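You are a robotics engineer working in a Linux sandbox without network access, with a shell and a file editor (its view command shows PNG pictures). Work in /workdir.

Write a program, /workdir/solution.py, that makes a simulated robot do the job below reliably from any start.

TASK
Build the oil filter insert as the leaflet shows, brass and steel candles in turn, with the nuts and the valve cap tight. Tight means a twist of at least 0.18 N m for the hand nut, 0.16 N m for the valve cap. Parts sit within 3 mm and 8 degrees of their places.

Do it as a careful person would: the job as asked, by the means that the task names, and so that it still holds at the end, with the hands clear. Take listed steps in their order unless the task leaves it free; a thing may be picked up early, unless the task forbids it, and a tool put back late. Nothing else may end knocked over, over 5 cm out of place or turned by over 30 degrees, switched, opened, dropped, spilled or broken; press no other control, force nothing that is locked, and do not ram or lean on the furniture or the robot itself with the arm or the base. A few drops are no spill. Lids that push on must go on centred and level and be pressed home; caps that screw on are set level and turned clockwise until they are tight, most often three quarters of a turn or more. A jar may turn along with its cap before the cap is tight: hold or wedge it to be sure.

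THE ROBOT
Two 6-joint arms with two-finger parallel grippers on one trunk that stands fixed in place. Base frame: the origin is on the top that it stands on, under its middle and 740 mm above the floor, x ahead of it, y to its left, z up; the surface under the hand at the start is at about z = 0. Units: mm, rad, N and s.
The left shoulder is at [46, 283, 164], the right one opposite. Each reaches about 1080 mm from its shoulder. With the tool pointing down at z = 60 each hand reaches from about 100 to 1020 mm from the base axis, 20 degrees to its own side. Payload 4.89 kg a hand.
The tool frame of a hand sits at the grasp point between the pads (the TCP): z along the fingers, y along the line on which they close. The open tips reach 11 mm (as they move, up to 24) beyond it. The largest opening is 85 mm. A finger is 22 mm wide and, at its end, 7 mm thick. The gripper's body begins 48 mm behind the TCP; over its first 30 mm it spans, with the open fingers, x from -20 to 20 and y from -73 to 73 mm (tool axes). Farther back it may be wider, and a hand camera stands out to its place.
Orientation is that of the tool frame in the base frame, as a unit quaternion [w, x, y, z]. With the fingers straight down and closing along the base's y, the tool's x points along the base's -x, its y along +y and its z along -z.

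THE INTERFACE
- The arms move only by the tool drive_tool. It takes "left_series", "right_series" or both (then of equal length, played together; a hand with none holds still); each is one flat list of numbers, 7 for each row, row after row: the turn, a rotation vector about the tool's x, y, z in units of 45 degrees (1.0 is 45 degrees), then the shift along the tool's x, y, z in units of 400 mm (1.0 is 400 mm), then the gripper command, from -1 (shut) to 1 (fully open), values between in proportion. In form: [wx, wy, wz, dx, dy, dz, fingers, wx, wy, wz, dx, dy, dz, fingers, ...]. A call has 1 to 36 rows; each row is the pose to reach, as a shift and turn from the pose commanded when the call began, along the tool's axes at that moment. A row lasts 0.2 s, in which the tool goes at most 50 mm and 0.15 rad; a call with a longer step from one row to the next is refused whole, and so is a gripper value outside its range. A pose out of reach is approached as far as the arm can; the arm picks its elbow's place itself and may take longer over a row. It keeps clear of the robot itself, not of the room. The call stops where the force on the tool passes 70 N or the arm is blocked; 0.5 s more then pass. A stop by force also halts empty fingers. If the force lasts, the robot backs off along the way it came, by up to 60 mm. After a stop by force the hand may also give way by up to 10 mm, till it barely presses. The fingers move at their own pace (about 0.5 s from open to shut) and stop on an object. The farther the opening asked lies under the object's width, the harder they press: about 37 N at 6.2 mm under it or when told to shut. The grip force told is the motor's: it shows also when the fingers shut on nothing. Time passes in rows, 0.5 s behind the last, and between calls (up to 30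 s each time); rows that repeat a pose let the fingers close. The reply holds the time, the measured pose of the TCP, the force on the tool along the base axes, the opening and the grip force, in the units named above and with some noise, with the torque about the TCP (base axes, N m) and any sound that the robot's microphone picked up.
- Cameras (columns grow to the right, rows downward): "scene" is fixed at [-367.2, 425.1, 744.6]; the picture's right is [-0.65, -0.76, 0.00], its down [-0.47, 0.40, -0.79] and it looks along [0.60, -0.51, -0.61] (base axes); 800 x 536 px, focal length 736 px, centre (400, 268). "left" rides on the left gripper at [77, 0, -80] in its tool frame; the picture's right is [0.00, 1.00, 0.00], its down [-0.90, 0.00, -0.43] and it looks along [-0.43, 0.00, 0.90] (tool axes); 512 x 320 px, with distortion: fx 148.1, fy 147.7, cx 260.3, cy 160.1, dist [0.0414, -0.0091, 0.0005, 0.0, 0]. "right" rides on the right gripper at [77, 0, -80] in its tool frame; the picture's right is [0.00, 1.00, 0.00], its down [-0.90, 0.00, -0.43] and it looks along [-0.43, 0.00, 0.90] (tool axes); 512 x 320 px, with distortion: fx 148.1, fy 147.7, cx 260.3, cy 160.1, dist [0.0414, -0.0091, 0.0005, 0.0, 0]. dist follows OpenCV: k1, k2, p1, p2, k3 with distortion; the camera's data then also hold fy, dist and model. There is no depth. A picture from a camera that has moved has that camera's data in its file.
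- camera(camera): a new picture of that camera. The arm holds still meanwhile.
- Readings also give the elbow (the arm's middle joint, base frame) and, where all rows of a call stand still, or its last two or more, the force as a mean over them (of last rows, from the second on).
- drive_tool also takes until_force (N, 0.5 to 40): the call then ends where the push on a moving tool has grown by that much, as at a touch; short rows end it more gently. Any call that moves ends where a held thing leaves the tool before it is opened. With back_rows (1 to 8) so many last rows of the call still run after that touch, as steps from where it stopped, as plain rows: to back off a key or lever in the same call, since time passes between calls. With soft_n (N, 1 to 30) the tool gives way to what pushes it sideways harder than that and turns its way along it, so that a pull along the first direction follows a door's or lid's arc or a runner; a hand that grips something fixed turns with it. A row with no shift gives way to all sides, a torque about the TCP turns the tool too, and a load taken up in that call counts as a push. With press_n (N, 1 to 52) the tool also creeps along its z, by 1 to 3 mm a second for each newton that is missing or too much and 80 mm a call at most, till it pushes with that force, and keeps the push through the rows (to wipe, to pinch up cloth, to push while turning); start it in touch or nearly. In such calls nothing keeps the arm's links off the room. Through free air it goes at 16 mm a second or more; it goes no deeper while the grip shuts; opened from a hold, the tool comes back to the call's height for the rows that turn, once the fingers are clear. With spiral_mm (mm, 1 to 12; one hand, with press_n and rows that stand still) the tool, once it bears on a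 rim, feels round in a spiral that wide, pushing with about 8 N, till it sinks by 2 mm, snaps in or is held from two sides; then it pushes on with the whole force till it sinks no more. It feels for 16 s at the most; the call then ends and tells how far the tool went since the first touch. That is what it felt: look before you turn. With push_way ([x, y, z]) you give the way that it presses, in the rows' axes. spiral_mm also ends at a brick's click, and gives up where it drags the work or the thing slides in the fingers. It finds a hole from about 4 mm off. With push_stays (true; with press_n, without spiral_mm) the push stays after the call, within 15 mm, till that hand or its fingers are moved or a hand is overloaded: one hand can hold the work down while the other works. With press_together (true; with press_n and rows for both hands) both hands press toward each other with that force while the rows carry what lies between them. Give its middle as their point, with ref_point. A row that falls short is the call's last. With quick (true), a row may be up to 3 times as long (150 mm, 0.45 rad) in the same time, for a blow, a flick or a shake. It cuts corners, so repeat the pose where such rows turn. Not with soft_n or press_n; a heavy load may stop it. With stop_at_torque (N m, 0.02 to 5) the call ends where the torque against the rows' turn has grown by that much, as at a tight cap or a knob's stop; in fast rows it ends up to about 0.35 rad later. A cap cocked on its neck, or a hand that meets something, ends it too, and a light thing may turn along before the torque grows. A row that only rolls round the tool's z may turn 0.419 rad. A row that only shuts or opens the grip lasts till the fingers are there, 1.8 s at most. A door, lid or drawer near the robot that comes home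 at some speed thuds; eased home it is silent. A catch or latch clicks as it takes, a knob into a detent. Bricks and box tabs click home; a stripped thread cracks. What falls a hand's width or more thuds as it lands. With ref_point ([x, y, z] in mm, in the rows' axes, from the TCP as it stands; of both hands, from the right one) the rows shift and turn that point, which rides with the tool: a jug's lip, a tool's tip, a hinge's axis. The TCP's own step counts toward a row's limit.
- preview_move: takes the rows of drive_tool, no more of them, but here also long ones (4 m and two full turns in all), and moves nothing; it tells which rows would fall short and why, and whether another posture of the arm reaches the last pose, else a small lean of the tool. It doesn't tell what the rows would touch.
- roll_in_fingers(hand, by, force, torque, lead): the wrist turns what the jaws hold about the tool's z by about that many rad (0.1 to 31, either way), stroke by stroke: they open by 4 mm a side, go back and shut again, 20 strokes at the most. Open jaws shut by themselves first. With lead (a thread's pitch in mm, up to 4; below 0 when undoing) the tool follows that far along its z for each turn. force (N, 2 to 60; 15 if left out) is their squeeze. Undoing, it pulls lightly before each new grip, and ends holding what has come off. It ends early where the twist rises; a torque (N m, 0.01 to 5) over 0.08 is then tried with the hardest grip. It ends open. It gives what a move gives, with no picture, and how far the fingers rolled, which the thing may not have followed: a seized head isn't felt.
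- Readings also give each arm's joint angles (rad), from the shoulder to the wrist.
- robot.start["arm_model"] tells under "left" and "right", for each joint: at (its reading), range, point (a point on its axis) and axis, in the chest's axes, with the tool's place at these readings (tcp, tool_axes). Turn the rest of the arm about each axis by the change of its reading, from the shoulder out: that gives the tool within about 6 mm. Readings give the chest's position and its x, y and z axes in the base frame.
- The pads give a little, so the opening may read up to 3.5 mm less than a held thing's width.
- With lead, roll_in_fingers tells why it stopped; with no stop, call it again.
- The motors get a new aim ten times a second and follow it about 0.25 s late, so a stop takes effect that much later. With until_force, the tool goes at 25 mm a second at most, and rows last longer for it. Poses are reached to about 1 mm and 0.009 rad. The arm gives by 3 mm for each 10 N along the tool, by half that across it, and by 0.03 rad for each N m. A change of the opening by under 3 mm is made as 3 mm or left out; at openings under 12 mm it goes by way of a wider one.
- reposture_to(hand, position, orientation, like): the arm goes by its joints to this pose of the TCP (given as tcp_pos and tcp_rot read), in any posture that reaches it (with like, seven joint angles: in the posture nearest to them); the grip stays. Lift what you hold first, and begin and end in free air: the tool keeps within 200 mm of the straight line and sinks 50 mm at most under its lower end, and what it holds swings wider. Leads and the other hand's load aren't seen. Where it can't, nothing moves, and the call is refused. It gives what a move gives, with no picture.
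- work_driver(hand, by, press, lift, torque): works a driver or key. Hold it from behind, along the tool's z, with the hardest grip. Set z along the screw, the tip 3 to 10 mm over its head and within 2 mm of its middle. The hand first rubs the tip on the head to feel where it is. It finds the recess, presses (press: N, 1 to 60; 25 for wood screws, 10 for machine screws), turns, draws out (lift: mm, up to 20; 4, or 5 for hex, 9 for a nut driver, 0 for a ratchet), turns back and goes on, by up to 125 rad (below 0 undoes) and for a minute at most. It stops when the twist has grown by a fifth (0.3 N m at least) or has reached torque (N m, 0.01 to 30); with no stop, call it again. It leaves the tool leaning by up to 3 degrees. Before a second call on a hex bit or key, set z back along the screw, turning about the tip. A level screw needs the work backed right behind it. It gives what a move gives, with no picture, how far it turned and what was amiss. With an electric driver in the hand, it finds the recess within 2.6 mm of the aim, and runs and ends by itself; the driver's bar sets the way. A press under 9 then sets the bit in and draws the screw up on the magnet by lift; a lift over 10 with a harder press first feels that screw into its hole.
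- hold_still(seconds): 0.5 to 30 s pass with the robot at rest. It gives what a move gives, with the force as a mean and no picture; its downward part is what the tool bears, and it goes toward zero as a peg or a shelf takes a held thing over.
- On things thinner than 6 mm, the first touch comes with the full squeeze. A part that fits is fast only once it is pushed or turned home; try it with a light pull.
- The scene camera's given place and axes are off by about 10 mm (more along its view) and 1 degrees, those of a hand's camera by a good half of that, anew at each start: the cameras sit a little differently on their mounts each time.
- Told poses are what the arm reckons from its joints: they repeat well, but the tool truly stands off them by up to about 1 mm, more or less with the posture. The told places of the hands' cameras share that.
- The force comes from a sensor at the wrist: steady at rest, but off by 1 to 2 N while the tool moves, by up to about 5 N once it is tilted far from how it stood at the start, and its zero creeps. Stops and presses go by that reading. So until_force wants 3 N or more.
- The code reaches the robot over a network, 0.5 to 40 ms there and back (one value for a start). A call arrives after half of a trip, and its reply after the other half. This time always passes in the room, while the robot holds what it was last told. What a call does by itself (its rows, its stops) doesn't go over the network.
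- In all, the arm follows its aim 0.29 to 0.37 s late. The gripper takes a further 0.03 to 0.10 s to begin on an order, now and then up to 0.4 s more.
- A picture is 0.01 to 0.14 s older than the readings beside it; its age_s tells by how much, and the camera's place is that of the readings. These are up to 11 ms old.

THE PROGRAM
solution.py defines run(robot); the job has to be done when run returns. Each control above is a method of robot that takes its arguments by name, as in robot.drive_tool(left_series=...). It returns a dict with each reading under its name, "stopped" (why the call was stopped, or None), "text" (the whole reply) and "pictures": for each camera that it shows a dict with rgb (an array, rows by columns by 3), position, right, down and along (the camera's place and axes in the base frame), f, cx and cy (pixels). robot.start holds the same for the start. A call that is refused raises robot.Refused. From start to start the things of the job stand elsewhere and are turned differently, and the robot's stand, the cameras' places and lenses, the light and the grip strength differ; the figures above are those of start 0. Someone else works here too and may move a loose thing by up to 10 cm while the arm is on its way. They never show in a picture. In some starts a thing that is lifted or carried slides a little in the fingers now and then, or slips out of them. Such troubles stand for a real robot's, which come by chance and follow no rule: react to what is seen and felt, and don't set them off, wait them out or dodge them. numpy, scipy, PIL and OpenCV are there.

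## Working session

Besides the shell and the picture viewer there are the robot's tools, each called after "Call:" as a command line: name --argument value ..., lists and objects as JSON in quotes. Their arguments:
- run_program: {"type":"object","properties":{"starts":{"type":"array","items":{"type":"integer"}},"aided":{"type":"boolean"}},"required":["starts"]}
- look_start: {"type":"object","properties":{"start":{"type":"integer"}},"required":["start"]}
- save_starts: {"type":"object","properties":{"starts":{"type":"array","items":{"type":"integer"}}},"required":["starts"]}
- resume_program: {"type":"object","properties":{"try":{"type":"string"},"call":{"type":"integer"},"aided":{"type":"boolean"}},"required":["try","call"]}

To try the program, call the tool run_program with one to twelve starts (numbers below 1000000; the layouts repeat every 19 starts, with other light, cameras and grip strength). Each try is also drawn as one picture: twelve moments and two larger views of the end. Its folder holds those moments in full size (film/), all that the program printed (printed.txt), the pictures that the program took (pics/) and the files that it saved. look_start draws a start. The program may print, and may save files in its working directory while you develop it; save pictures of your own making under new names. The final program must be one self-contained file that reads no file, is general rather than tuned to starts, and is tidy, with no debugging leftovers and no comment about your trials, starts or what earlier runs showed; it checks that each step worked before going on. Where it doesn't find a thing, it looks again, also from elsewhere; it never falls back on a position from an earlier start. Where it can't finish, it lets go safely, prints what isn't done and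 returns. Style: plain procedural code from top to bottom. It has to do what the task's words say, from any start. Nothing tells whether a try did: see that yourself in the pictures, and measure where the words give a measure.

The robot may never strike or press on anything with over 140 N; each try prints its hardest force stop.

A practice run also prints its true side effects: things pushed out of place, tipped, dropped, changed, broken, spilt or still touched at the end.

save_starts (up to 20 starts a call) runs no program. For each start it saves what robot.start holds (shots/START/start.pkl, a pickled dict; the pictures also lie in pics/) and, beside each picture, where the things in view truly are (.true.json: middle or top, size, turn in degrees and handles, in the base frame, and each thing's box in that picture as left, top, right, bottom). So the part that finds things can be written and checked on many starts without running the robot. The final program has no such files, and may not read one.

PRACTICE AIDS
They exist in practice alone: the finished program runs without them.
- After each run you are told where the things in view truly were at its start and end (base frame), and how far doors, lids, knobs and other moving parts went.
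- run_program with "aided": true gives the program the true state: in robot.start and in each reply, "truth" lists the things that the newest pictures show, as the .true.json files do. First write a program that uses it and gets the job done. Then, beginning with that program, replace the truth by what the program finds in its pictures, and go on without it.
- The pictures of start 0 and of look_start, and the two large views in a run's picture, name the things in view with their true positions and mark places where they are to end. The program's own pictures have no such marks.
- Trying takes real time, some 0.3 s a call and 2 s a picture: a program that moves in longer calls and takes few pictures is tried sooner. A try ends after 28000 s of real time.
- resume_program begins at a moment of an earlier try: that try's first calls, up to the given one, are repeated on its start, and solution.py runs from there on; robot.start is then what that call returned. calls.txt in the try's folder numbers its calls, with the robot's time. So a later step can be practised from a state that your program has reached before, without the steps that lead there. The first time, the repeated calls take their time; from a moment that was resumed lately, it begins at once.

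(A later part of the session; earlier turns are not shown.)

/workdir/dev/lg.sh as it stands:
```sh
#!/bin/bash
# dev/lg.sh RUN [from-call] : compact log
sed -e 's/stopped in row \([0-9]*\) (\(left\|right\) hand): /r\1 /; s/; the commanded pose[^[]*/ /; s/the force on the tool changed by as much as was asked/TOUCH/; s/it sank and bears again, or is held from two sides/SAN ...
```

```bash
cd /workdir; ls; ls src dev; wc -l src/*.py; cat clean.sh build.sh dev/dl.sh dev/inject2.py dev/tail.py
```

```text
build.sh
clean.sh
dev
pics
runs
shots
solution.py
src
start0
dev:
again.py
cal.pkl
collect.py
common0.py
dl.sh
drops.py
fit.py
geo.py
helpers.py
inject.py
inject2.py
lg.sh
looks.py
m1.py
mont.py
off.py
parts.pkl
rv.py
samp.py
sc0.png
sc1.png
sc2.png
sc3.png
sc4.png
shots11.py
sum.sh
survey_collect.py
t1.py
t2.py
t_all.py
t_cal.py
t_det.py
t_det2.py
t_edges.py
t_false.py
t_held.py
t_lie.py
t_one.py
t_prop.py
t_rack.py
t_room.py
t_sur.py
t_tip.py
tail.py
truth.py
v1.png
v2.png
x.py
x1.npy

src:
10_head.py
20_camera.py
30_base.py
40_parts.py
50_motion.py
60_survey.py
70_pick.py
80_place.py
90_run.py
  114 src/10_head.py
  216 src/20_camera.py
   60 src/30_base.py
  322 src/40_parts.py
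  308 src/50_motion.py
  221 src/60_survey.py
  289 src/70_pick.py
  339 src/80_place.py
   57 src/90_run.py
 1926 total
#!/bin/bash
cd /workdir; cat src/[0-9]*.py | grep -vE '^\s*(log\(|checkpoint\(\))' | python3 -c "
import sys,re
s=sys.stdin.read()
s=re.sub(r'\n+(# -{20,} )', r'\n\n\n\1', s)
s=s.replace(\"in STEPS[len(job[\\\"built\\\"]):]:\", \"in STEPS:\")
sys.stdout.write(s)" > solution.py
#!/bin/bash
# ./build.sh [dev tail files...]  -> solution.py
cd /workdir; cat src/[0-9]*.py "$@" > solution.py
#!/bin/bash
W=${W:-150} /workdir/dev/lg.sh "$@" | grep -vE "preview|no room|EXTRA|  shut|stop (left|right)" | sed -e "s/'kind': //; s/'place': array//; s/'rest': 0.0, //; s/np.float64//g; s/np.False_/False/; s/np.True_/True/; s/'doubt': [A-Za-z]*//; s/\(\.[0-9][0-9]\)[0-9]*/\1/g"
del STEPS[10:]
INJ = {"rng": None, "seen": set()}
_bring_over = bring_over
def bring_over(robot, hand, kind, degrees):
    if INJ["rng"] is None: INJ["rng"] = np.random.default_rng(int(abs(job["base"][0]) * 1000) + SEED)
    rng, first = INJ["rng"], (kind, degrees) not in INJ["seen"]
    INJ["seen"].add((kind, degrees))
    if not first or rng.random() > 0.55: return _bring_over(robot, hand, kind, degrees)
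    spot = job["base"][:2] + 115 * np.sqrt(rng.random()) * heading(rng.uniform(0, 360))
    h = heading(rng.uniform(0, 360)) * rng.choice([0.1, 0.4, 0.8])
    z = SAFE + hang(hand)
    a = pose_at(spot - 60 * h, z, arm_yaw(hand, spot))
    if not (reachable(robot, hand, route(hand, a) + [pose_at(spot + 40 * h, z, a[3])]) and move(robot, hand, *route(hand, a))):
        return holding(hand) and _bring_over(robot, hand, kind, degrees)
    rows = np.array(rows_for(hand, [pose_at(spot + k * h, z, a[3]) for k in (-30, 0, 30, 40, 40, 40)])[hand + "_series"]).reshape(-1, 7)
    rows[:, 6] = 0.1
    now.update(robot.drive_tool(**{hand + "_series": rows.ravel().tolist()})); adopt_readings(hand)
    set_fingers(robot, hand, 0)
    known = [p["place"] for p in job["loose"]] + [built_place(d) for b, d in job["built"]]
    tr = {tuple(t["centre"]): t["tilt"] for cam in (hand, "scene") for t in robot.camera(camera=cam).get("truth") or [] if kind.split()[0] in t["name"]}
    log("INJECT", kind, [(np.array(c), round(np.linalg.norm(c[:2] - job["base"][:2])), t) for c, t in tr.items() if all(np.linalg.norm(np.array(c[:2]) - p) > 5 for p in known)])
    return False
_search = search_table
def search_table(robot, kind):
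    if job["sweeps"] >= 3: raise robot.Refused("too many searches")
    _search(robot, kind)
SEED = 0


# ======== development only
import pickle, time, os, traceback
np.set_printoptions(precision=2, suppress=True, linewidth=200)
DEV = {"calls": 0, "t0": time.time(), "file": None}
def log(*a):
    if a[0] == "   roll 0.07": return
    if DEV["file"] is None: DEV["file"] = open("log.txt", "w")
    print("[%d]" % DEV["calls"], *[("%.2f" % x if isinstance(x, (float, np.floating)) else x) for x in a], file=DEV["file"], flush=True)
def checkpoint(tag=None):
    name = "cp%s.pkl" % (tag or len(job["built"]))
    pickle.dump((DEV["calls"], {k: v for k, v in now.items() if k != "pictures"}, aim, (None, camera_casts), job, calibration), open(name, "wb"))
    log("== checkpoint", name, "clock", now.get("clock"), "real %.0f" % (time.time() - DEV["t0"]))
class Counted:
    def __init__(s, r): s.r = r; s.start = r.start; s.Refused = r.Refused
    def __getattr__(s, n):
        def f(**k):
            DEV["calls"] += 1
            r = getattr(s.r, n)(**k)
            if n == "preview_move" and "fall short" in r["text"]: log("  preview:", r["text"][:230].replace("\n", " "))
            if n == "camera": DEV["raw"] = r["pictures"][k["camera"]]["rgb"]
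            extra = {a: b for a, b in r.items() if not a.startswith(("left_", "right_", "chest", "right ", "left ")) and a not in ("stopped", "text", "clock", "pictures")}
            extra = {a: b for a, b in extra.items() if a not in ("truth", "taken", "every row is in reach", "head pan, tilt") and not a.startswith(("row","stopped in"))}
            if extra: log("EXTRA", extra)
            return r
        return f
_look = look
def look(robot, hand):
    v = _look(robot, hand)
    pickle.dump(({**{k: x for k, x in v.items() if k not in ("tone", "free", "rgb")}, "raw": DEV["raw"]}, DEV["calls"], job, calibration), open("v%04d.pkl" % DEV["calls"], "wb"))
    return v
def restore(path):
    c, n, a, m, j, cal = pickle.load(open(path, "rb"))
    DEV["calls"] = c; now.update(n); aim.update(a); camera_casts.update(m[1]); job.update(j); calibration.update(cal)
    job.setdefault("blank", [])
    for p in job["loose"]: p.setdefault("way", None); p.setdefault("flipped", False); p.setdefault("doubt", False); p.setdefault("slope", 0.0); p.setdefault("in the way", False)
_run = run
def run(robot):
    try: _run(Counted(robot))
    except Exception: log("CRASH", traceback.format_exc()); raise
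    log("end clock", now.get("clock"), "real %.0f" % (time.time() - DEV["t0"]))
    checkpoint("end")
def resumed(robot, path):
    robot = Counted(robot); restore(path)
    try: finish(robot, build(robot))
    except Exception: log("CRASH", traceback.format_exc()); raise
    checkpoint("end")
```

```bash
cd /workdir; dev/dl.sh 049_start12 | tail -80 | cut -c1-260
```

```text
[124] rack 0.70 [ 469.1 -158.3] [-11.72 167.59]
[124] GONE {'washer', ([ 469.29, -159.38]), 'rest': (14.0), 'way': None, 'slope': (0.0), 'flipped': False, '
[124] found washer [ 472.55 -157.92] 14.00 None 0.53
[124] found brass candle [ 444.27 -132.51] 0.00 104.03 0.51
[124] stock: missing {}
[124] == checkpoint cp1.pkl clock 188.90 real 279
[136] inspected {'brass candle', ([ 444.35, -132.57]), 'way': (104.01), 'slope': 0.0, 'flippe
[137] grasp brass candle [309.72 6.56] None right [-105.96 0. 0. ] 34.00 score 13.94 refused 0
[139] seen [0.42 0.12] None 0.82
[141] seen [-0.1 0.02] None 0.89
[143] shut 22.00 27.60 [-0.38 -0. 93.3 ]
[145] place brass candle 40 -100 gap 9.10
[147] held brass candle [ 0.02 -0.21 -0.17 0.02 -0.13 0. ] 0.83 other [ 0.05 -0.22 5.84 0.07 -2.58 0. ] 0.66
[147] filter [ 0.01 -0.28 -0.17] 0.91
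[149] held brass candle [ 0.04 -0.04 -0.18 -0.08 -0.13 0. ] 0.81 other [ 0.14 -0.19 1.29 -0.37 3.68 0. ] 0.60
[149] filter [0.14 0.46 0.06] 0.94
[150] off [362.04 -93.14 26.18]
[151] first [362.14 -92.74 9.98] [-1.3, -0.3, 3.8]
[155] seated brass candle [361.68 -93.38 10. ] 0.80
[155] filter [ 0.05 0.01 -0.02] 0.92
[155] == checkpoint cp2.pkl clock 231.30 real 323
[156] grasp brass candle [144.13 -33.5 ] None right [-51.93 0. 0. ] 34.00 score 13.95 refused 0
[158] seen [0.26 0.1 ] None 0.86
[160] seen [0.05 0.24] None 0.91
[162] shut 21.70 28.10 [-0.36 0. 93.6 ]
[169] INJECT brass candle [(array([161., 35., 11.]), 238, 90)]
[171] DROPPED
[183] rack 0.70 [ 466.7 -156.8] [-11.72 167.59]
[183] found brass candle [163.76 30.12] 0.00 124.37 0.68
[183] stock: missing {}
[183] == checkpoint cp2.pkl clock 265.30 real 359
[195] inspected {'brass candle', ([163.79, 30.44]), 'way': (124.73), 'slope': 0.0, 'flipped':
[196] grasp brass candle [163.79 30.44] 124.73 right [124.73 0. 0. ] 34.00 score 13.08 refused 0
[198] seen [0.19 0.31] 124.80 0.81
[200] seen [-0.45 0.57] 124.59 0.76
[202] shut 21.70 27.60 [44.28 -0. 18.02]
[209] set down {'brass candle', ([180., -40.]), 'way': (82.97), 'slope': 0.0, 'flipped': Fals
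[224] inspected {'brass candle', ([182.75, -41.41]), 'way': (83.31), 'slope': 0.0, 'flipped': 
[225] grasp brass candle [182.75 -41.41] 83.31 right [83.31 55. 0. ] 34.00 score 8.64 refused 0
[227] seen [0.07 0.62] 83.08 0.83
[229] seen [-0.18 -0.37] 83.09 0.85
[231] shut 22.00 27.30 [21.37 0. 55.49]
[235] set down {'brass candle', ([180., -40.]), 'way': None, 'slope': 0.0, 'flipped': False, , 'i
[239] grasp brass candle [180. -40.] None right [52.98 0. 0. ] 34.00 score 14.60 refused 0
[241] seen [ 0.61 -0.09] None 0.91
[243] seen [ 0.25 -0.09] None 0.88
[245] shut 21.70 27.60 [ 0.51 -0. 94.1 ]
[247] place brass candle 160 23 gap 9.80
[249] held brass candle [-0.02 -0.25 -0.34 -0.03 -0.01 0. ] 0.90 other [ 0.22 -0.23 0.07 0.1 2.67 0. ] 0.67
[249] filter [ 0.16 -0.08 0.17] 0.87
[251] held brass candle [ 0. -0.17 -0.46 -0.05 0.02 0. ] 0.85 other [ 0.17 -0.19 0.66 0.2 4.07 0. ] 0.67
[251] filter [-0.24 0.02 -0.11] 0.92
[252] off [ 271.32 -126.82 25.96]
[253] first [ 271.22 -126.42 10.36] [-1.5, -0.8, 6.2]
[257] seated brass candle [ 270.66 -127.1 10. ] 0.80
[257] filter [ 0.25 -0.02 0.08] 0.89
[257] == checkpoint cp3.pkl clock 381.00 real 479
[257] NO GRASP ['brass candle']
[257] == checkpoint cp3.pkl clock 381.00 real 479
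[300] rack 0.58 [ 468. -158.] [ -5.86 167.9 ]
[300] found brass candle [ 444.45 -132.6 ] 0.00 103.88 0.52
[300] stock: missing {}
[313] inspected {'brass candle', ([ 444.22, -132.56]), 'way': (104.03), 'slope': 0.0, 'flippe
[313] NO GRASP ['brass candle']
[313] == checkpoint cp3.pkl clock 450.90 real 552
[357] rack 0.57 [ 468. -158.] [ -5.86 167.9 ]
[357] found brass candle [ 444.54 -132.54] 0.00 103.87 0.53
[357] stock: missing {}
[370] inspected {'brass candle', ([ 444.39, -132.5 ]), 'way': (104.06), 'slope': 0.0, 'flippe
[370] NO GRASP ['brass candle']
[370] == checkpoint cp3.pkl clock 528.60 real 630
[414] rack 0.58 [ 468. -160.] [ -5.86 167.9 ]
[414] found brass candle [ 444.4 -132.53] 0.00 104.03 0.53
[414] stock: missing {}
[427] inspected {'brass candle', ([ 444.19, -132.54]), 'way': (104.15), 'slope': 0.0, 'flippe
[427] NO GRASP ['brass candle']
[427] == checkpoint cp3.pkl clock 606.40 real 711
[427] CRASH too many searches
[428] end clock 618.00 real 719
[428] == checkpoint cpend.pkl clock 618.00 real 719
```

```bash
cd /workdir; cat src/10_head.py src/70_pick.py
```

```text
"""Build the lube oil filter insert of the leaflet with two arms, guided by the hand cameras and by touch.

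Lengths are in mm, forces in N and yaws in degrees, all in the base frame unless a name says otherwise.
"""
from functools import lru_cache
from itertools import islice, product

import cv2
import numpy as np
from scipy.optimize import least_squares
from scipy.spatial.transform import Rotation

SIDE = {"left": 1.0, "right": -1.0}
OTHER = {"left": "right", "right": "left"}

# A hand camera's usual place and its right, down and along axes in the tool frame.
CAMERA_AT = np.array([77.0, 0.0, -80.0])
CAMERA_AXES = Rotation.from_euler("zy", (90, -25.5), degrees=True).as_matrix()

# The filter's base and top plate.
RIM, DECK, RING, STUD_TOP = 76.0, 22.0, 56.0, 127.0
PLATE, PLATE_TOP, STUD_HOLE, TIP_HOLE = 6.2, 106.2, 4.65, 6.25
TABLE = np.array([365.0, 610.0])        # half the table's depth and width, as far as they are searched
TINT = np.array([-0.11, 0.0, 0.16])     # the table's red, green and blue over its green, as logarithms
SURE, FAINT = 0.40, 0.17    # a sighting counts from the first score on; from the second on, it earns a close look
RAISING = 55        # the hand's lean as it takes a lying part in order to stand it up
NEAR_EDGE = -515.0  # the table's right edge, with the wall beyond it, is never nearer than this
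SAFE = 150.0        # nothing of the job stands higher than this
# The camera mast and the feet of both arms, as upright cylinders: x, y, radius, foot and top.
TRUNK = [(0, 0, 50, 0, 70), (45, 0, 35, 0, 115), (-20, 0, 30, 0, 600), (60, 420, 88, 0, 40), (60, -420, 88, 0, 40)]

# The loose parts: how many there are, the outer radius, the full height, the height of the top face, how far the
# fingers reach down over that face, and the height at which the part rests. "rings" are the circles on the face.
# "edges" are all circles that show: height, radius, and whether the near half (1), the far half (-1) or all (0).
# "under" are those that show from the foot's side, for the short parts that have a right way up.
# "mouth" is the height of the part's foot where it meets its socket or stud, "seat" where it is home, and "deep"
# how far the fingers can push it where that is less: to the start of its thread, or till they touch the neck.
CANDLE = dict(count=3, radius=11.0, height=100.0, face=89.5, grip=20.0, rest=0.0, mouth=22.0, seat=10.0, rings=(10.9,),
              edges=((1, 10.6, 1), (13.4, 11, 1), (85, 11, 1), (90.2, 10.5, -1), (90.7, 5, 1)))
KINDS = {
    "plate": dict(count=1, radius=76.0, height=34.0, face=6.0, grip=-2.5, rest=0.0, mouth=127.0, seat=100.0,
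                  rings=(76.2,), edges=((PLATE, 76.1, 0), (34, 8.45, 0))),
    "magnet": dict(count=1, radius=13.0, height=70.0, face=70.0, grip=22.0, rest=0.0, mouth=22.0, seat=10.0,
                   rings=(12.7,), edges=((1.5, 13, 1), (69, 12.7, 0))),
    "brass candle": CANDLE,
    "steel candle": CANDLE,
    "spacer": dict(count=3, radius=9.0, height=78.0, face=78.0, grip=22.0, rest=0.0, mouth=127.0, seat=22.0,
                   rings=(8.8, 4.3), edges=((1, 8.9, 1), (78, 8.9, -1), (77.7, 4.5, 0))),
    "washer": dict(count=3, radius=11.0, height=4.0, face=4.0, grip=5.0, rest=14.0, mouth=127.0, seat=106.0,
                   deep=107.5, rings=(11.0, 4.2), edges=((1.5, 11, 1), (3.3, 10.9, -1), (3.2, 4.8, 0))),
    "nut": dict(count=3, radius=13.0, height=14.0, face=14.0, grip=11.0, rest=0.0, mouth=127.0, seat=110.0,
                deep=118.0, pitch=1.25, turns=6, tight=0.18, rings=(12.7, 4.1),
                edges=((3.2, 13, 1), (14, 12.8, 0), (13.6, 4, 0)),
                under=((0, 4, 0), (0, 9.5, 0), (3.5, 12.9, 0), (14, 13, 1))),
    "poppet": dict(count=1, radius=8.0, height=16.0, face=16.0, grip=7.0, rest=0.0, mouth=134.0, seat=106.0,
                   deep=125.0, rings=(8.0,), edges=((2.7, 7.9, 1), (16, 7.75, 0)),
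                   under=((0, 5.5, 0), (2.7, 8, -1), (16, 7.75, 1))),
    "spring": dict(count=1, radius=8.0, height=20.0, face=20.0, grip=8.0, rest=0.0, mouth=134.0, seat=122.0,
                   rings=(7.8, 4.8), edges=((1.5, 8, 1), (20, 7.8, -1), (20.8, 5, 0))),
    "cap": dict(count=1, radius=16.8, height=24.0, face=24.0, grip=16.0, rest=0.0, mouth=142.0, seat=120.0,
                deep=127.0, pitch=1.5, turns=3, tight=0.16, rings=(16.0,), edges=((0, 16.8, 1), (23.5, 16.3, -1)),
                under=((0, 12.6, 0), (0, 16.3, -1), (23.5, 16.6, 1))),
}

# The leaflet's order. The angles count anticlockwise from a stud; None is the middle.
STEPS = [("magnet", None)]
for part_kind, first in (("brass candle", 40), ("steel candle", 80), ("spacer", 0)):
    STEPS += [(part_kind, first + 120 * k) for k in range(3)]
STEPS += [("plate", None)] + [(part_kind, 120 * k) for part_kind in ("washer", "nut") for k in range(3)]
STEPS += [("poppet", None), ("spring", None), ("cap", None)]

now = {}            # the newest readings
aim = {}            # each hand's commanded place, axes, yaw and opening
# Till they are seen, the table's right edge counts as near and the leaflet as wide as the table.
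job = {"base": None, "loose": [], "built": [], "rack": [], "failed": [], "hand": None, "shunned": None, "held": None,
       "blank": [], "sweeps": 0, "edge": NEAR_EDGE, "leaflet": (np.array([510.0, 0.0]), 0, 999)}
calibration = {hand: np.zeros(6) for hand in SIDE}   # each camera's offset from its usual pose: mm and 0.01 rad
camera_casts = {hand: [] for hand in SIDE}


def ramp(value, low, high):
    """0 at low, 1 at high and beyond."""
    return np.clip((value - low) / (high - low), 0, 1)


def heading(degrees):
    return np.array([np.cos(np.radians(degrees)), np.sin(np.radians(degrees))])


def upright(yaw):
    """Tool axes with the fingers straight down; the camera looks along the yaw."""
    cos, sin = heading(yaw)
    return np.array([[-cos, -sin, 0], [-sin, cos, 0], [0, 0, -1.0]])


def tool_pose(hand):
    w, x, y, z = now[hand + "_tcp_rot"]
    return np.array(now[hand + "_tcp_pos"], float), Rotation.from_quat([x, y, z, w]).as_matrix()


def fingertip(width):
    """How far the tips reach beyond the TCP at an opening."""
    return np.interp(width, (0, 17, 25, 34, 51, 70, 85), (24.3, 24.1, 23.7, 23.0, 20.7, 16.2, 10.8))


def gripper_boxes(width):
    """The pads, finger links and palm as convex bodies: their corners in the tool frame."""
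    tip, half = fingertip(width), width / 2
    levels = [((tip, 11, half, half + 7.5), (tip - 38, 11, half, half + 9)),
              ((tip - 20, 7, half + 5, half + 9), (tip - 45, 9, half + 2, half + 22)),
              ((tip - 38, 14, half - 1, half + 16), (-48, 20, 0.3 * half + 10, 0.3 * half + 60)),
              ((-48, 20, 0, 0.3 * half + 60), (-70, 20, 0, 0.3 * half + 60))]
    return [np.array([(sx * depth, side * y, z) for z, depth, *ys in level for y in ys for sx in (-1, 1)])
            for level in levels for side in (-1, 1)]

# ---------------------------------------------------------------- picking up

def grip_width(kind):
    return 29.0 if kind == "plate" else 2 * KINDS[kind]["radius"]


def has_top(kind):
    """Whether a part's two ends differ."""
    return "under" in KINDS[kind] or "candle" in kind


def way_near(part, yaw):
    """Of the two ways along a lying part, the one nearer to this yaw."""
    return yaw + (part["way"] - yaw + 90) % 180 - 90


def grasp_pose(part, yaw, pitch, along=0):
    """The pose at which the shut fingertips are as far down a part as its kind wants, so far along from its middle.

    A part that lies is taken across, at the yaw nearest to the one given.
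    """
    shape, lean = KINDS[part["kind"]], abs(np.sin(np.radians(pitch)))
    if part["way"] is None:
        ground = PLATE if part["kind"] == "plate" else PLATE_TOP * (part["rest"] >= PLATE_TOP)
        floor = ground + min(2, shape["height"] - 5)
        # Leaning pads reach down a low part with their lower corner.
        z = part["rest"] + shape["face"] - shape["grip"] - 3 * part["flipped"]
        corner = np.clip(11 - (z - floor) / lean, 0, 8) if pitch else 0
        pose = pose_at(part["place"] + along * heading(yaw), max(z, floor + (11 - corner) * lean), yaw, pitch)
    else:
        yaw, axis, corner = way_near(part, yaw), part_pose(part)[1][:, 2], 0
        along = max(along - 8 * lean * np.sign(pitch), 7.5 - shape["face"] / 2) * np.sign(axis[:2] @ heading(yaw))
        under = np.r_[part["place"], part["rest"]] + along * axis
        pose = pose_at(under, under[2] + max(shape["radius"] - 6, 2 + 11 * lean), yaw, pitch)
    pose[:3] -= pose_axes(pose) @ (-np.sign(pitch) * corner, 0, fingertip(grip_width(part["kind"])))
    return pose


def wrist_reach(hand, pose):
    return np.linalg.norm(pose[:2] - 250 * pose_axes(pose)[:2, 2] - shoulder(hand))


def grasp_yaws(hand, part, pitch):
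    """The yaws to choose from. A lying part can be stood up only by a hand that leans toward its top."""
    middle = arm_yaw(hand, part["place"])
    if part["way"] is None:
        return middle + np.arange(-160, 161, 10)
    step = 360 if pitch == RAISING and has_top(part["kind"]) else 180
    return [yaw for yaw in part["way"] + np.arange(-720, 721, step) if abs(yaw - middle) < 165]


def grasp_manners(part, rank):
    """The hand's lean and its shift from the part's middle: the best ones at rank 0, the last resorts at rank 2."""
    if part["way"] is None and not part["flipped"]:
        return [[(0, 0)], [(0, 7), (0, -7), (-15, 0), (15, 0), (25, 0)], [(-35, 0), (-25, 0), (35, 0), (45, 0)]][rank]
    shifts = (0, 16, -16, 30, -30) if is_long(part["kind"]) else (0, 7)[:rank]
    if is_propped(part):
        return list(product([(), (RAISING, 0), (20, -20, 38, -38)][rank], shifts + (40, -40) * has_top(part["kind"])))
    return list(product([(), (RAISING,), (0,)][rank], shifts))


def suits(part, pose, hull):
    """Whether a propped part stays clear of the palm at this pose and, if it has a top, isn't taken from its foot's end."""
    shape, (foot, axes) = KINDS[part["kind"]], part_pose(part)
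    x, y, z = ((pose[:3] + hull @ pose_axes(pose).T - foot) @ axes).T
    inside = (np.hypot(x, y) < shape["radius"] + 1) & (z > -5) & (z < shape["height"] + 5)
    return not inside.any() and (not has_top(part["kind"]) or pose_axes(pose)[:, 2] @ axes[:, 2] < 0.75)


def grasp_options(part, rank):
    """Ways to take a part that leave room for the arm and haven't failed twice, each with a score."""
    for hand, (pitch, along), play in product(SIDE, grasp_manners(part, rank), (12, 7)):
        failed = [grasp[0] for place, grasp in job["failed"]
                  if grasp[1] == pitch and np.linalg.norm(place - part["place"]) < 8]
        width, lowest = grip_width(part["kind"]) + play, min(solid[3] for solid in part_solids(part))
        hull, solids = gripper_points(width), [solid for solid in all_solids(hand, part) if solid[4] >= lowest]
        for yaw in grasp_yaws(hand, part, pitch) if len(failed) < 2 else ():
            pose = grasp_pose(part, yaw, pitch, along)
            reach = wrist_reach(hand, pose)
            gap = clearance(hand, pose, hull, solids) if 230 < reach < 860 else -9
            effort = (abs(yaw - aim[hand]["pose"][3]) + abs(yaw - arm_yaw(hand, pose))) / 150 + (hand != job["hand"])
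            awkward = 5 * ramp(reach, 290, 230) + 4 * ramp(reach, 650, 860) + 2 * (play < 10) + abs(along) / 8
            awkward += 5 if pitch == RAISING else abs(pitch) / 5 + 2 * (along != 0)
            if gap > -1 and (not is_propped(part) or suits(part, pose, hull)):
                again = 8 * any(abs(yaw - other) < 50 for other in failed) + 20 * (hand == job["shunned"])
                yield min(gap, 12) + 0.1 * min(gap, 30) - effort - awkward - again, part, hand, width, (yaw, pitch, along)


def plan_grasp(robot, parts):
    """Choose among these parts the part, hand, opening and grasp with the most room that the arm can reach.

    Leaning and off-centre grasps come in only where no plain one is good enough.
    """
    options, refused = [], []
    for rank, least in enumerate((5, 0, -99)):
        options += [option for part in parts for option in grasp_options(part, rank)]
        for score, part, hand, width, grasp in sorted(options, key=lambda option: -option[0]):
            choice = (id(part), hand, grasp[1])
            if score < least or any(choice == other and abs(grasp[0] - yaw) < 25 for other, yaw in refused):
                continue
            take_turn(robot, hand)
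            aim[hand]["width"] = width
            pose = grasp_pose(part, *grasp)
            if reachable(robot, hand, route(hand, pose, max(pose[2], 60))):
                log("grasp", part["kind"], part["place"], part["way"], hand, np.array(grasp), width, "score", score, "refused", len(refused))
                return part, hand, width, grasp
            refused.append((choice, grasp[0]))
    return None


def approach(robot, part, hand, grasp):
    """Come down round a part in two looks. Gives the views, or None if the part isn't there or the way is blocked."""
    views, over = [], max(solid[4] for solid in part_solids(part)) + 34
    if not move(robot, hand, *route(hand, at_height(grasp_pose(part, *grasp), SAFE + 25))):
        return None
    for least in (0.22, 0.35):
        if views and not move(robot, hand, at_height(grasp_pose(part, *grasp), over), step=6, until_force=8):
            return None
        views.append(look(robot, hand))
        seen, support = max((fit_loose(views[-1:], part, filter_solids() + loose_solids(part), (4, 3, 2, 1.5, 1.2)[first:])
                             for first in (0, 2)), key=lambda found: found[1])
        log(" seen", seen["place"] - part["place"], seen["way"], support)
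        if support < least:
            return None
        part.update(seen)
    pose = grasp_pose(part, *grasp)
    move(robot, hand, at_height(pose, over - 5), pose, step=5, until_force=6)
    return views if aim[hand]["pose"][2] < pose[2] + 3 else None


def push_lines(part):
    """Straight pushes that take a part to an open spot: how good its grasp is there, where the push begins, and its shift."""
    own, others = np.array(part_solids(part)), np.array(filter_solids() + loose_solids() + job["rack"] + TRUNK)

    def room(shift):
        apart = np.linalg.norm((own[:, :2] + shift)[:, None] - others[:, :2], axis=2) - own[:, 2:3] - others[:, 2]
        return min(apart.min(), (room_gaps(np.insert(own[:, :2] + shift, 2, 0, axis=1)) - own[:, 2]).min())

    ways = range(0, 360, 45) if part["way"] is None else part["way"] + np.arange(0, 360, 90)
    for way, length in product(map(heading, ways), (60, 110)):
        moved = {**part, "place": part["place"] + length * way}
        on_table = (abs(moved["place"] - table_middle()) < TABLE - 60).all()
        if on_table and min(room(share * way) for share in range(10, length + 1, 10)) > min(room(0), 0) - 2:
            grasps = grasp_options(moved, 2 * (part["way"] is not None or part["flipped"]))
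            back = ((own[:, :2] - part["place"]) @ way - own[:, 2]).min() - 17
            score = max([grasp[0] for grasp in grasps], default=-20) - length / 50
            yield score, part["place"] + back * way, (length + 8) * way


def push_options(part):
    """Ways to push a part with the shut fingers, low down or over the rack: score, hand, first and last pose."""
    hull, heights = gripper_points(0), (4, 17)[:1 + (part_solids(part)[0][4] > 17)]
    for (score, start, shift), hand in product(push_lines(part), SIDE):
        solids = all_solids(hand)
        for turn, pitch, z in product(range(-135, 136, 45), (0, 25, -25), heights):
            first = pose_at(start, z + 4 * (pitch != 0), arm_yaw(hand, start) + turn, pitch)
            first[:3] -= fingertip(0) * pose_axes(first)[:, 2]
            poses = np.linspace(first, first + np.r_[shift, 0, 0, 0, 0], 5)
            gap = min(clearance(hand, pose, hull, solids) if 240 < wrist_reach(hand, pose) < 840 else 0 for pose in poses)
            if gap > 1:
                yield score + min(gap, 10) / 2 - abs(pitch) / 12 - z / 5 - abs(turn) / 100, hand, first, poses[-1]


def nudge(robot, part):
    """Push a part that leaves no room for a grasp into the open, and look where it has got to. True if that was tried."""
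    forget(part)
    for _, hand, first, last in sorted(push_options(part), key=lambda option: -option[0])[:40]:
        take_turn(robot, hand)
        aim[hand]["width"] = 0.0
        if reachable(robot, hand, route(hand, first, 30) + [last]):
            log("NUDGE", hand, first, last)
            if (move(robot, hand, *route(hand, at_height(first, SAFE + 25)))
                    and move(robot, hand, first, step=5, until_force=6)):
                move(robot, hand, last, step=4, until_force=10)
            rise(robot, hand)
            look_again(robot, part["place"] + (last - first)[:2])
            return True
    return False


def shift_neighbour(part):
    """Choose the standing part, loose or built, that most keeps the fingers from a propped one: it is to be moved first."""
    def gain(other):
        loose, built = job["loose"], job["built"]
        job["loose"] = [kept for kept in loose if kept is not other[0]]
        job["built"] = [kept for kept in built if kept != other[1]]
        best = max([option[0] for rank in range(3) for option in grasp_options(part, rank)], default=-99)
        job["loose"], job["built"] = loose, built
        return best - np.linalg.norm(other[0]["place"] - part["place"]) / 20

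    others = [(other, None) for other in job["loose"] if other["way"] is None and other["rest"] == 0]
    others += [(loose_part(kind, built_place(degrees), KINDS[kind]["seat"]), (kind, degrees)) for kind, degrees in job["built"]]
    others = [other for other in others if is_long(other[0]["kind"]) and not other[0]["in the way"]
              and np.linalg.norm(other[0]["place"] - part["place"]) < 110]
    if not others:
        return False
    neighbour, step = max(others, key=gain)
    log("SHIFT", neighbour["kind"], neighbour["place"], step)
    neighbour["in the way"] = True
    if step:
        job["built"].remove(step)
        job["loose"].append(neighbour)
    return True


def pick(robot, parts):
    """Take one of these parts and lift it a little. True if the working hand then holds it."""
    for part in parts:
        if part["doubt"]:
            inspect(robot, part)
    plan = plan_grasp(robot, parts)
    if plan is None:
        log("NO GRASP", [part["kind"] for part in parts])
        if not (any(nudge(robot, part) for part in parts if part["rest"] == 0)
                or any(shift_neighbour(part) for part in parts if is_propped(part))):
            for part in parts:
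                job["blank"].append(part["place"])
                forget(part)
        job["failed"] = []
        return False
    part, hand, width, grasp = plan
    kind, fingers = part["kind"], pose_axes(grasp_pose(part, *grasp))[:, 2]
    if part["way"] is not None and not has_top(kind) and fingers @ part_pose(part)[1][:, 2] > 0:
        part.update(end_for_end(part))
    views = approach(robot, part, hand, grasp)
    forget(part)
    if views and abs(set_fingers(robot, hand, 0) - grip_width(kind)) < 2:
        (tool, axes), (foot, own) = tool_pose(hand), part_pose(part)
        foot = axes.T @ (foot - tool) * (1, 0, 1)
        own = axes.T @ (spun(plate_spin(views, part["place"])) if kind == "plate" else own)
        log(" shut", now[hand + "_width"], now[hand + "_finger_force"], foot)
        job["held"] = {"kind": kind, "foot": foot, "axes": own, "taken": (foot, own),
                       "askew": own[2, 2] > -0.99 or grasp[2] != 0}
        move(robot, hand, at_height(aim[hand]["pose"], aim[hand]["pose"][2] + 20), step=10)
        if holding(hand):
            return True
    log("PICK FAILED", bool(views), now[hand + "_width"])
    job["held"] = None
    job["failed"].append((part["place"], grasp))
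    set_fingers(robot, hand, width)
    rise(robot, hand)
    look_again(robot, part["place"])
    return False


def holding(hand):
    return job["held"] is not None and now[hand + "_width"] > grip_width(job["held"]["kind"]) - 4


def plate_spin(views, place):
    """The yaw of one of the stud holes of the plate that lies here; they are the three smallest of its nine."""
    grid = make_grid(place, RIM, 1.0)
    maps = level_maps(views, grid, PLATE)
    small, large = ring_score(maps, STUD_HOLE), ring_score(maps, TIP_HOLE)
    yaws, studs = pattern_yaw(small - large, grid, place, RING, np.array([0, 120, 240]))
    _, holes = pattern_yaw(small + large, grid, place, RING, np.arange(0, 360, 40))
    return yaws[np.argmax(studs + 2 * holes)]


def measure_held(view):
    """See how the part sits in the fingers now. False if it has slid or swung so far that it wants a new grip."""
    held, (tool, axes) = job["held"], view["tool"]
    kind, long = held["kind"], not is_short(held["kind"])

    def placed(change):
        turn = Rotation.from_rotvec(change[3:], degrees=True).as_matrix()
        return pivot + change[:3] + turn @ (held["taken"][0] - pivot), turn @ held["taken"][1]

    def outline(change, view):
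        foot, own = placed(change)
        if kind == "plate":
            return plate_outline(tool + axes @ foot, axes @ own)
        return part_outline(kind, tool + axes @ foot, axes @ own, view)

    pivot, spin = np.array([0, 0, fingertip(grip_width(kind)) - 6]), 2 * (kind == "plate")
    change, support = fit([view], outline, np.zeros(6), (0.3, 0.5, 0.6, 0.2, 0.5, spin), (3, 2, 1.5, 1.2, 1.2))
    # A part that is still held has slid by less than the pads overlapped it.
    most = fingertip(grip_width(kind)) - held["taken"][0][2] + KINDS[kind]["face" if kind != "plate" else "height"] - 1
    near, far = [(change, support)], [(change, 0)]
    for slide, swing in product(np.arange(0, most, 3), (0, -7, 7) if long else (0,)):
        found = fit([view], outline, (0, 0, slide, 0, swing, 0), (0.4, 0.5, 2, 1, 4 if long else 0.5, spin), (3, 2, 1.2))
        if found[0][2] < most:
            (far if np.linalg.norm(placed(found[0])[0] - placed(change)[0]) > 2.5 else near).append(found)
    (other, better), support = max(far, key=lambda found: found[1]), max(found[1] for found in near)
    slid = better > support + 0.15
    held["foot"], held["axes"] = placed(other if slid else change)
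    log("  held", kind, change, support, "SLID" if slid else "other", other, better)
    return not slid and support > 0.25
```

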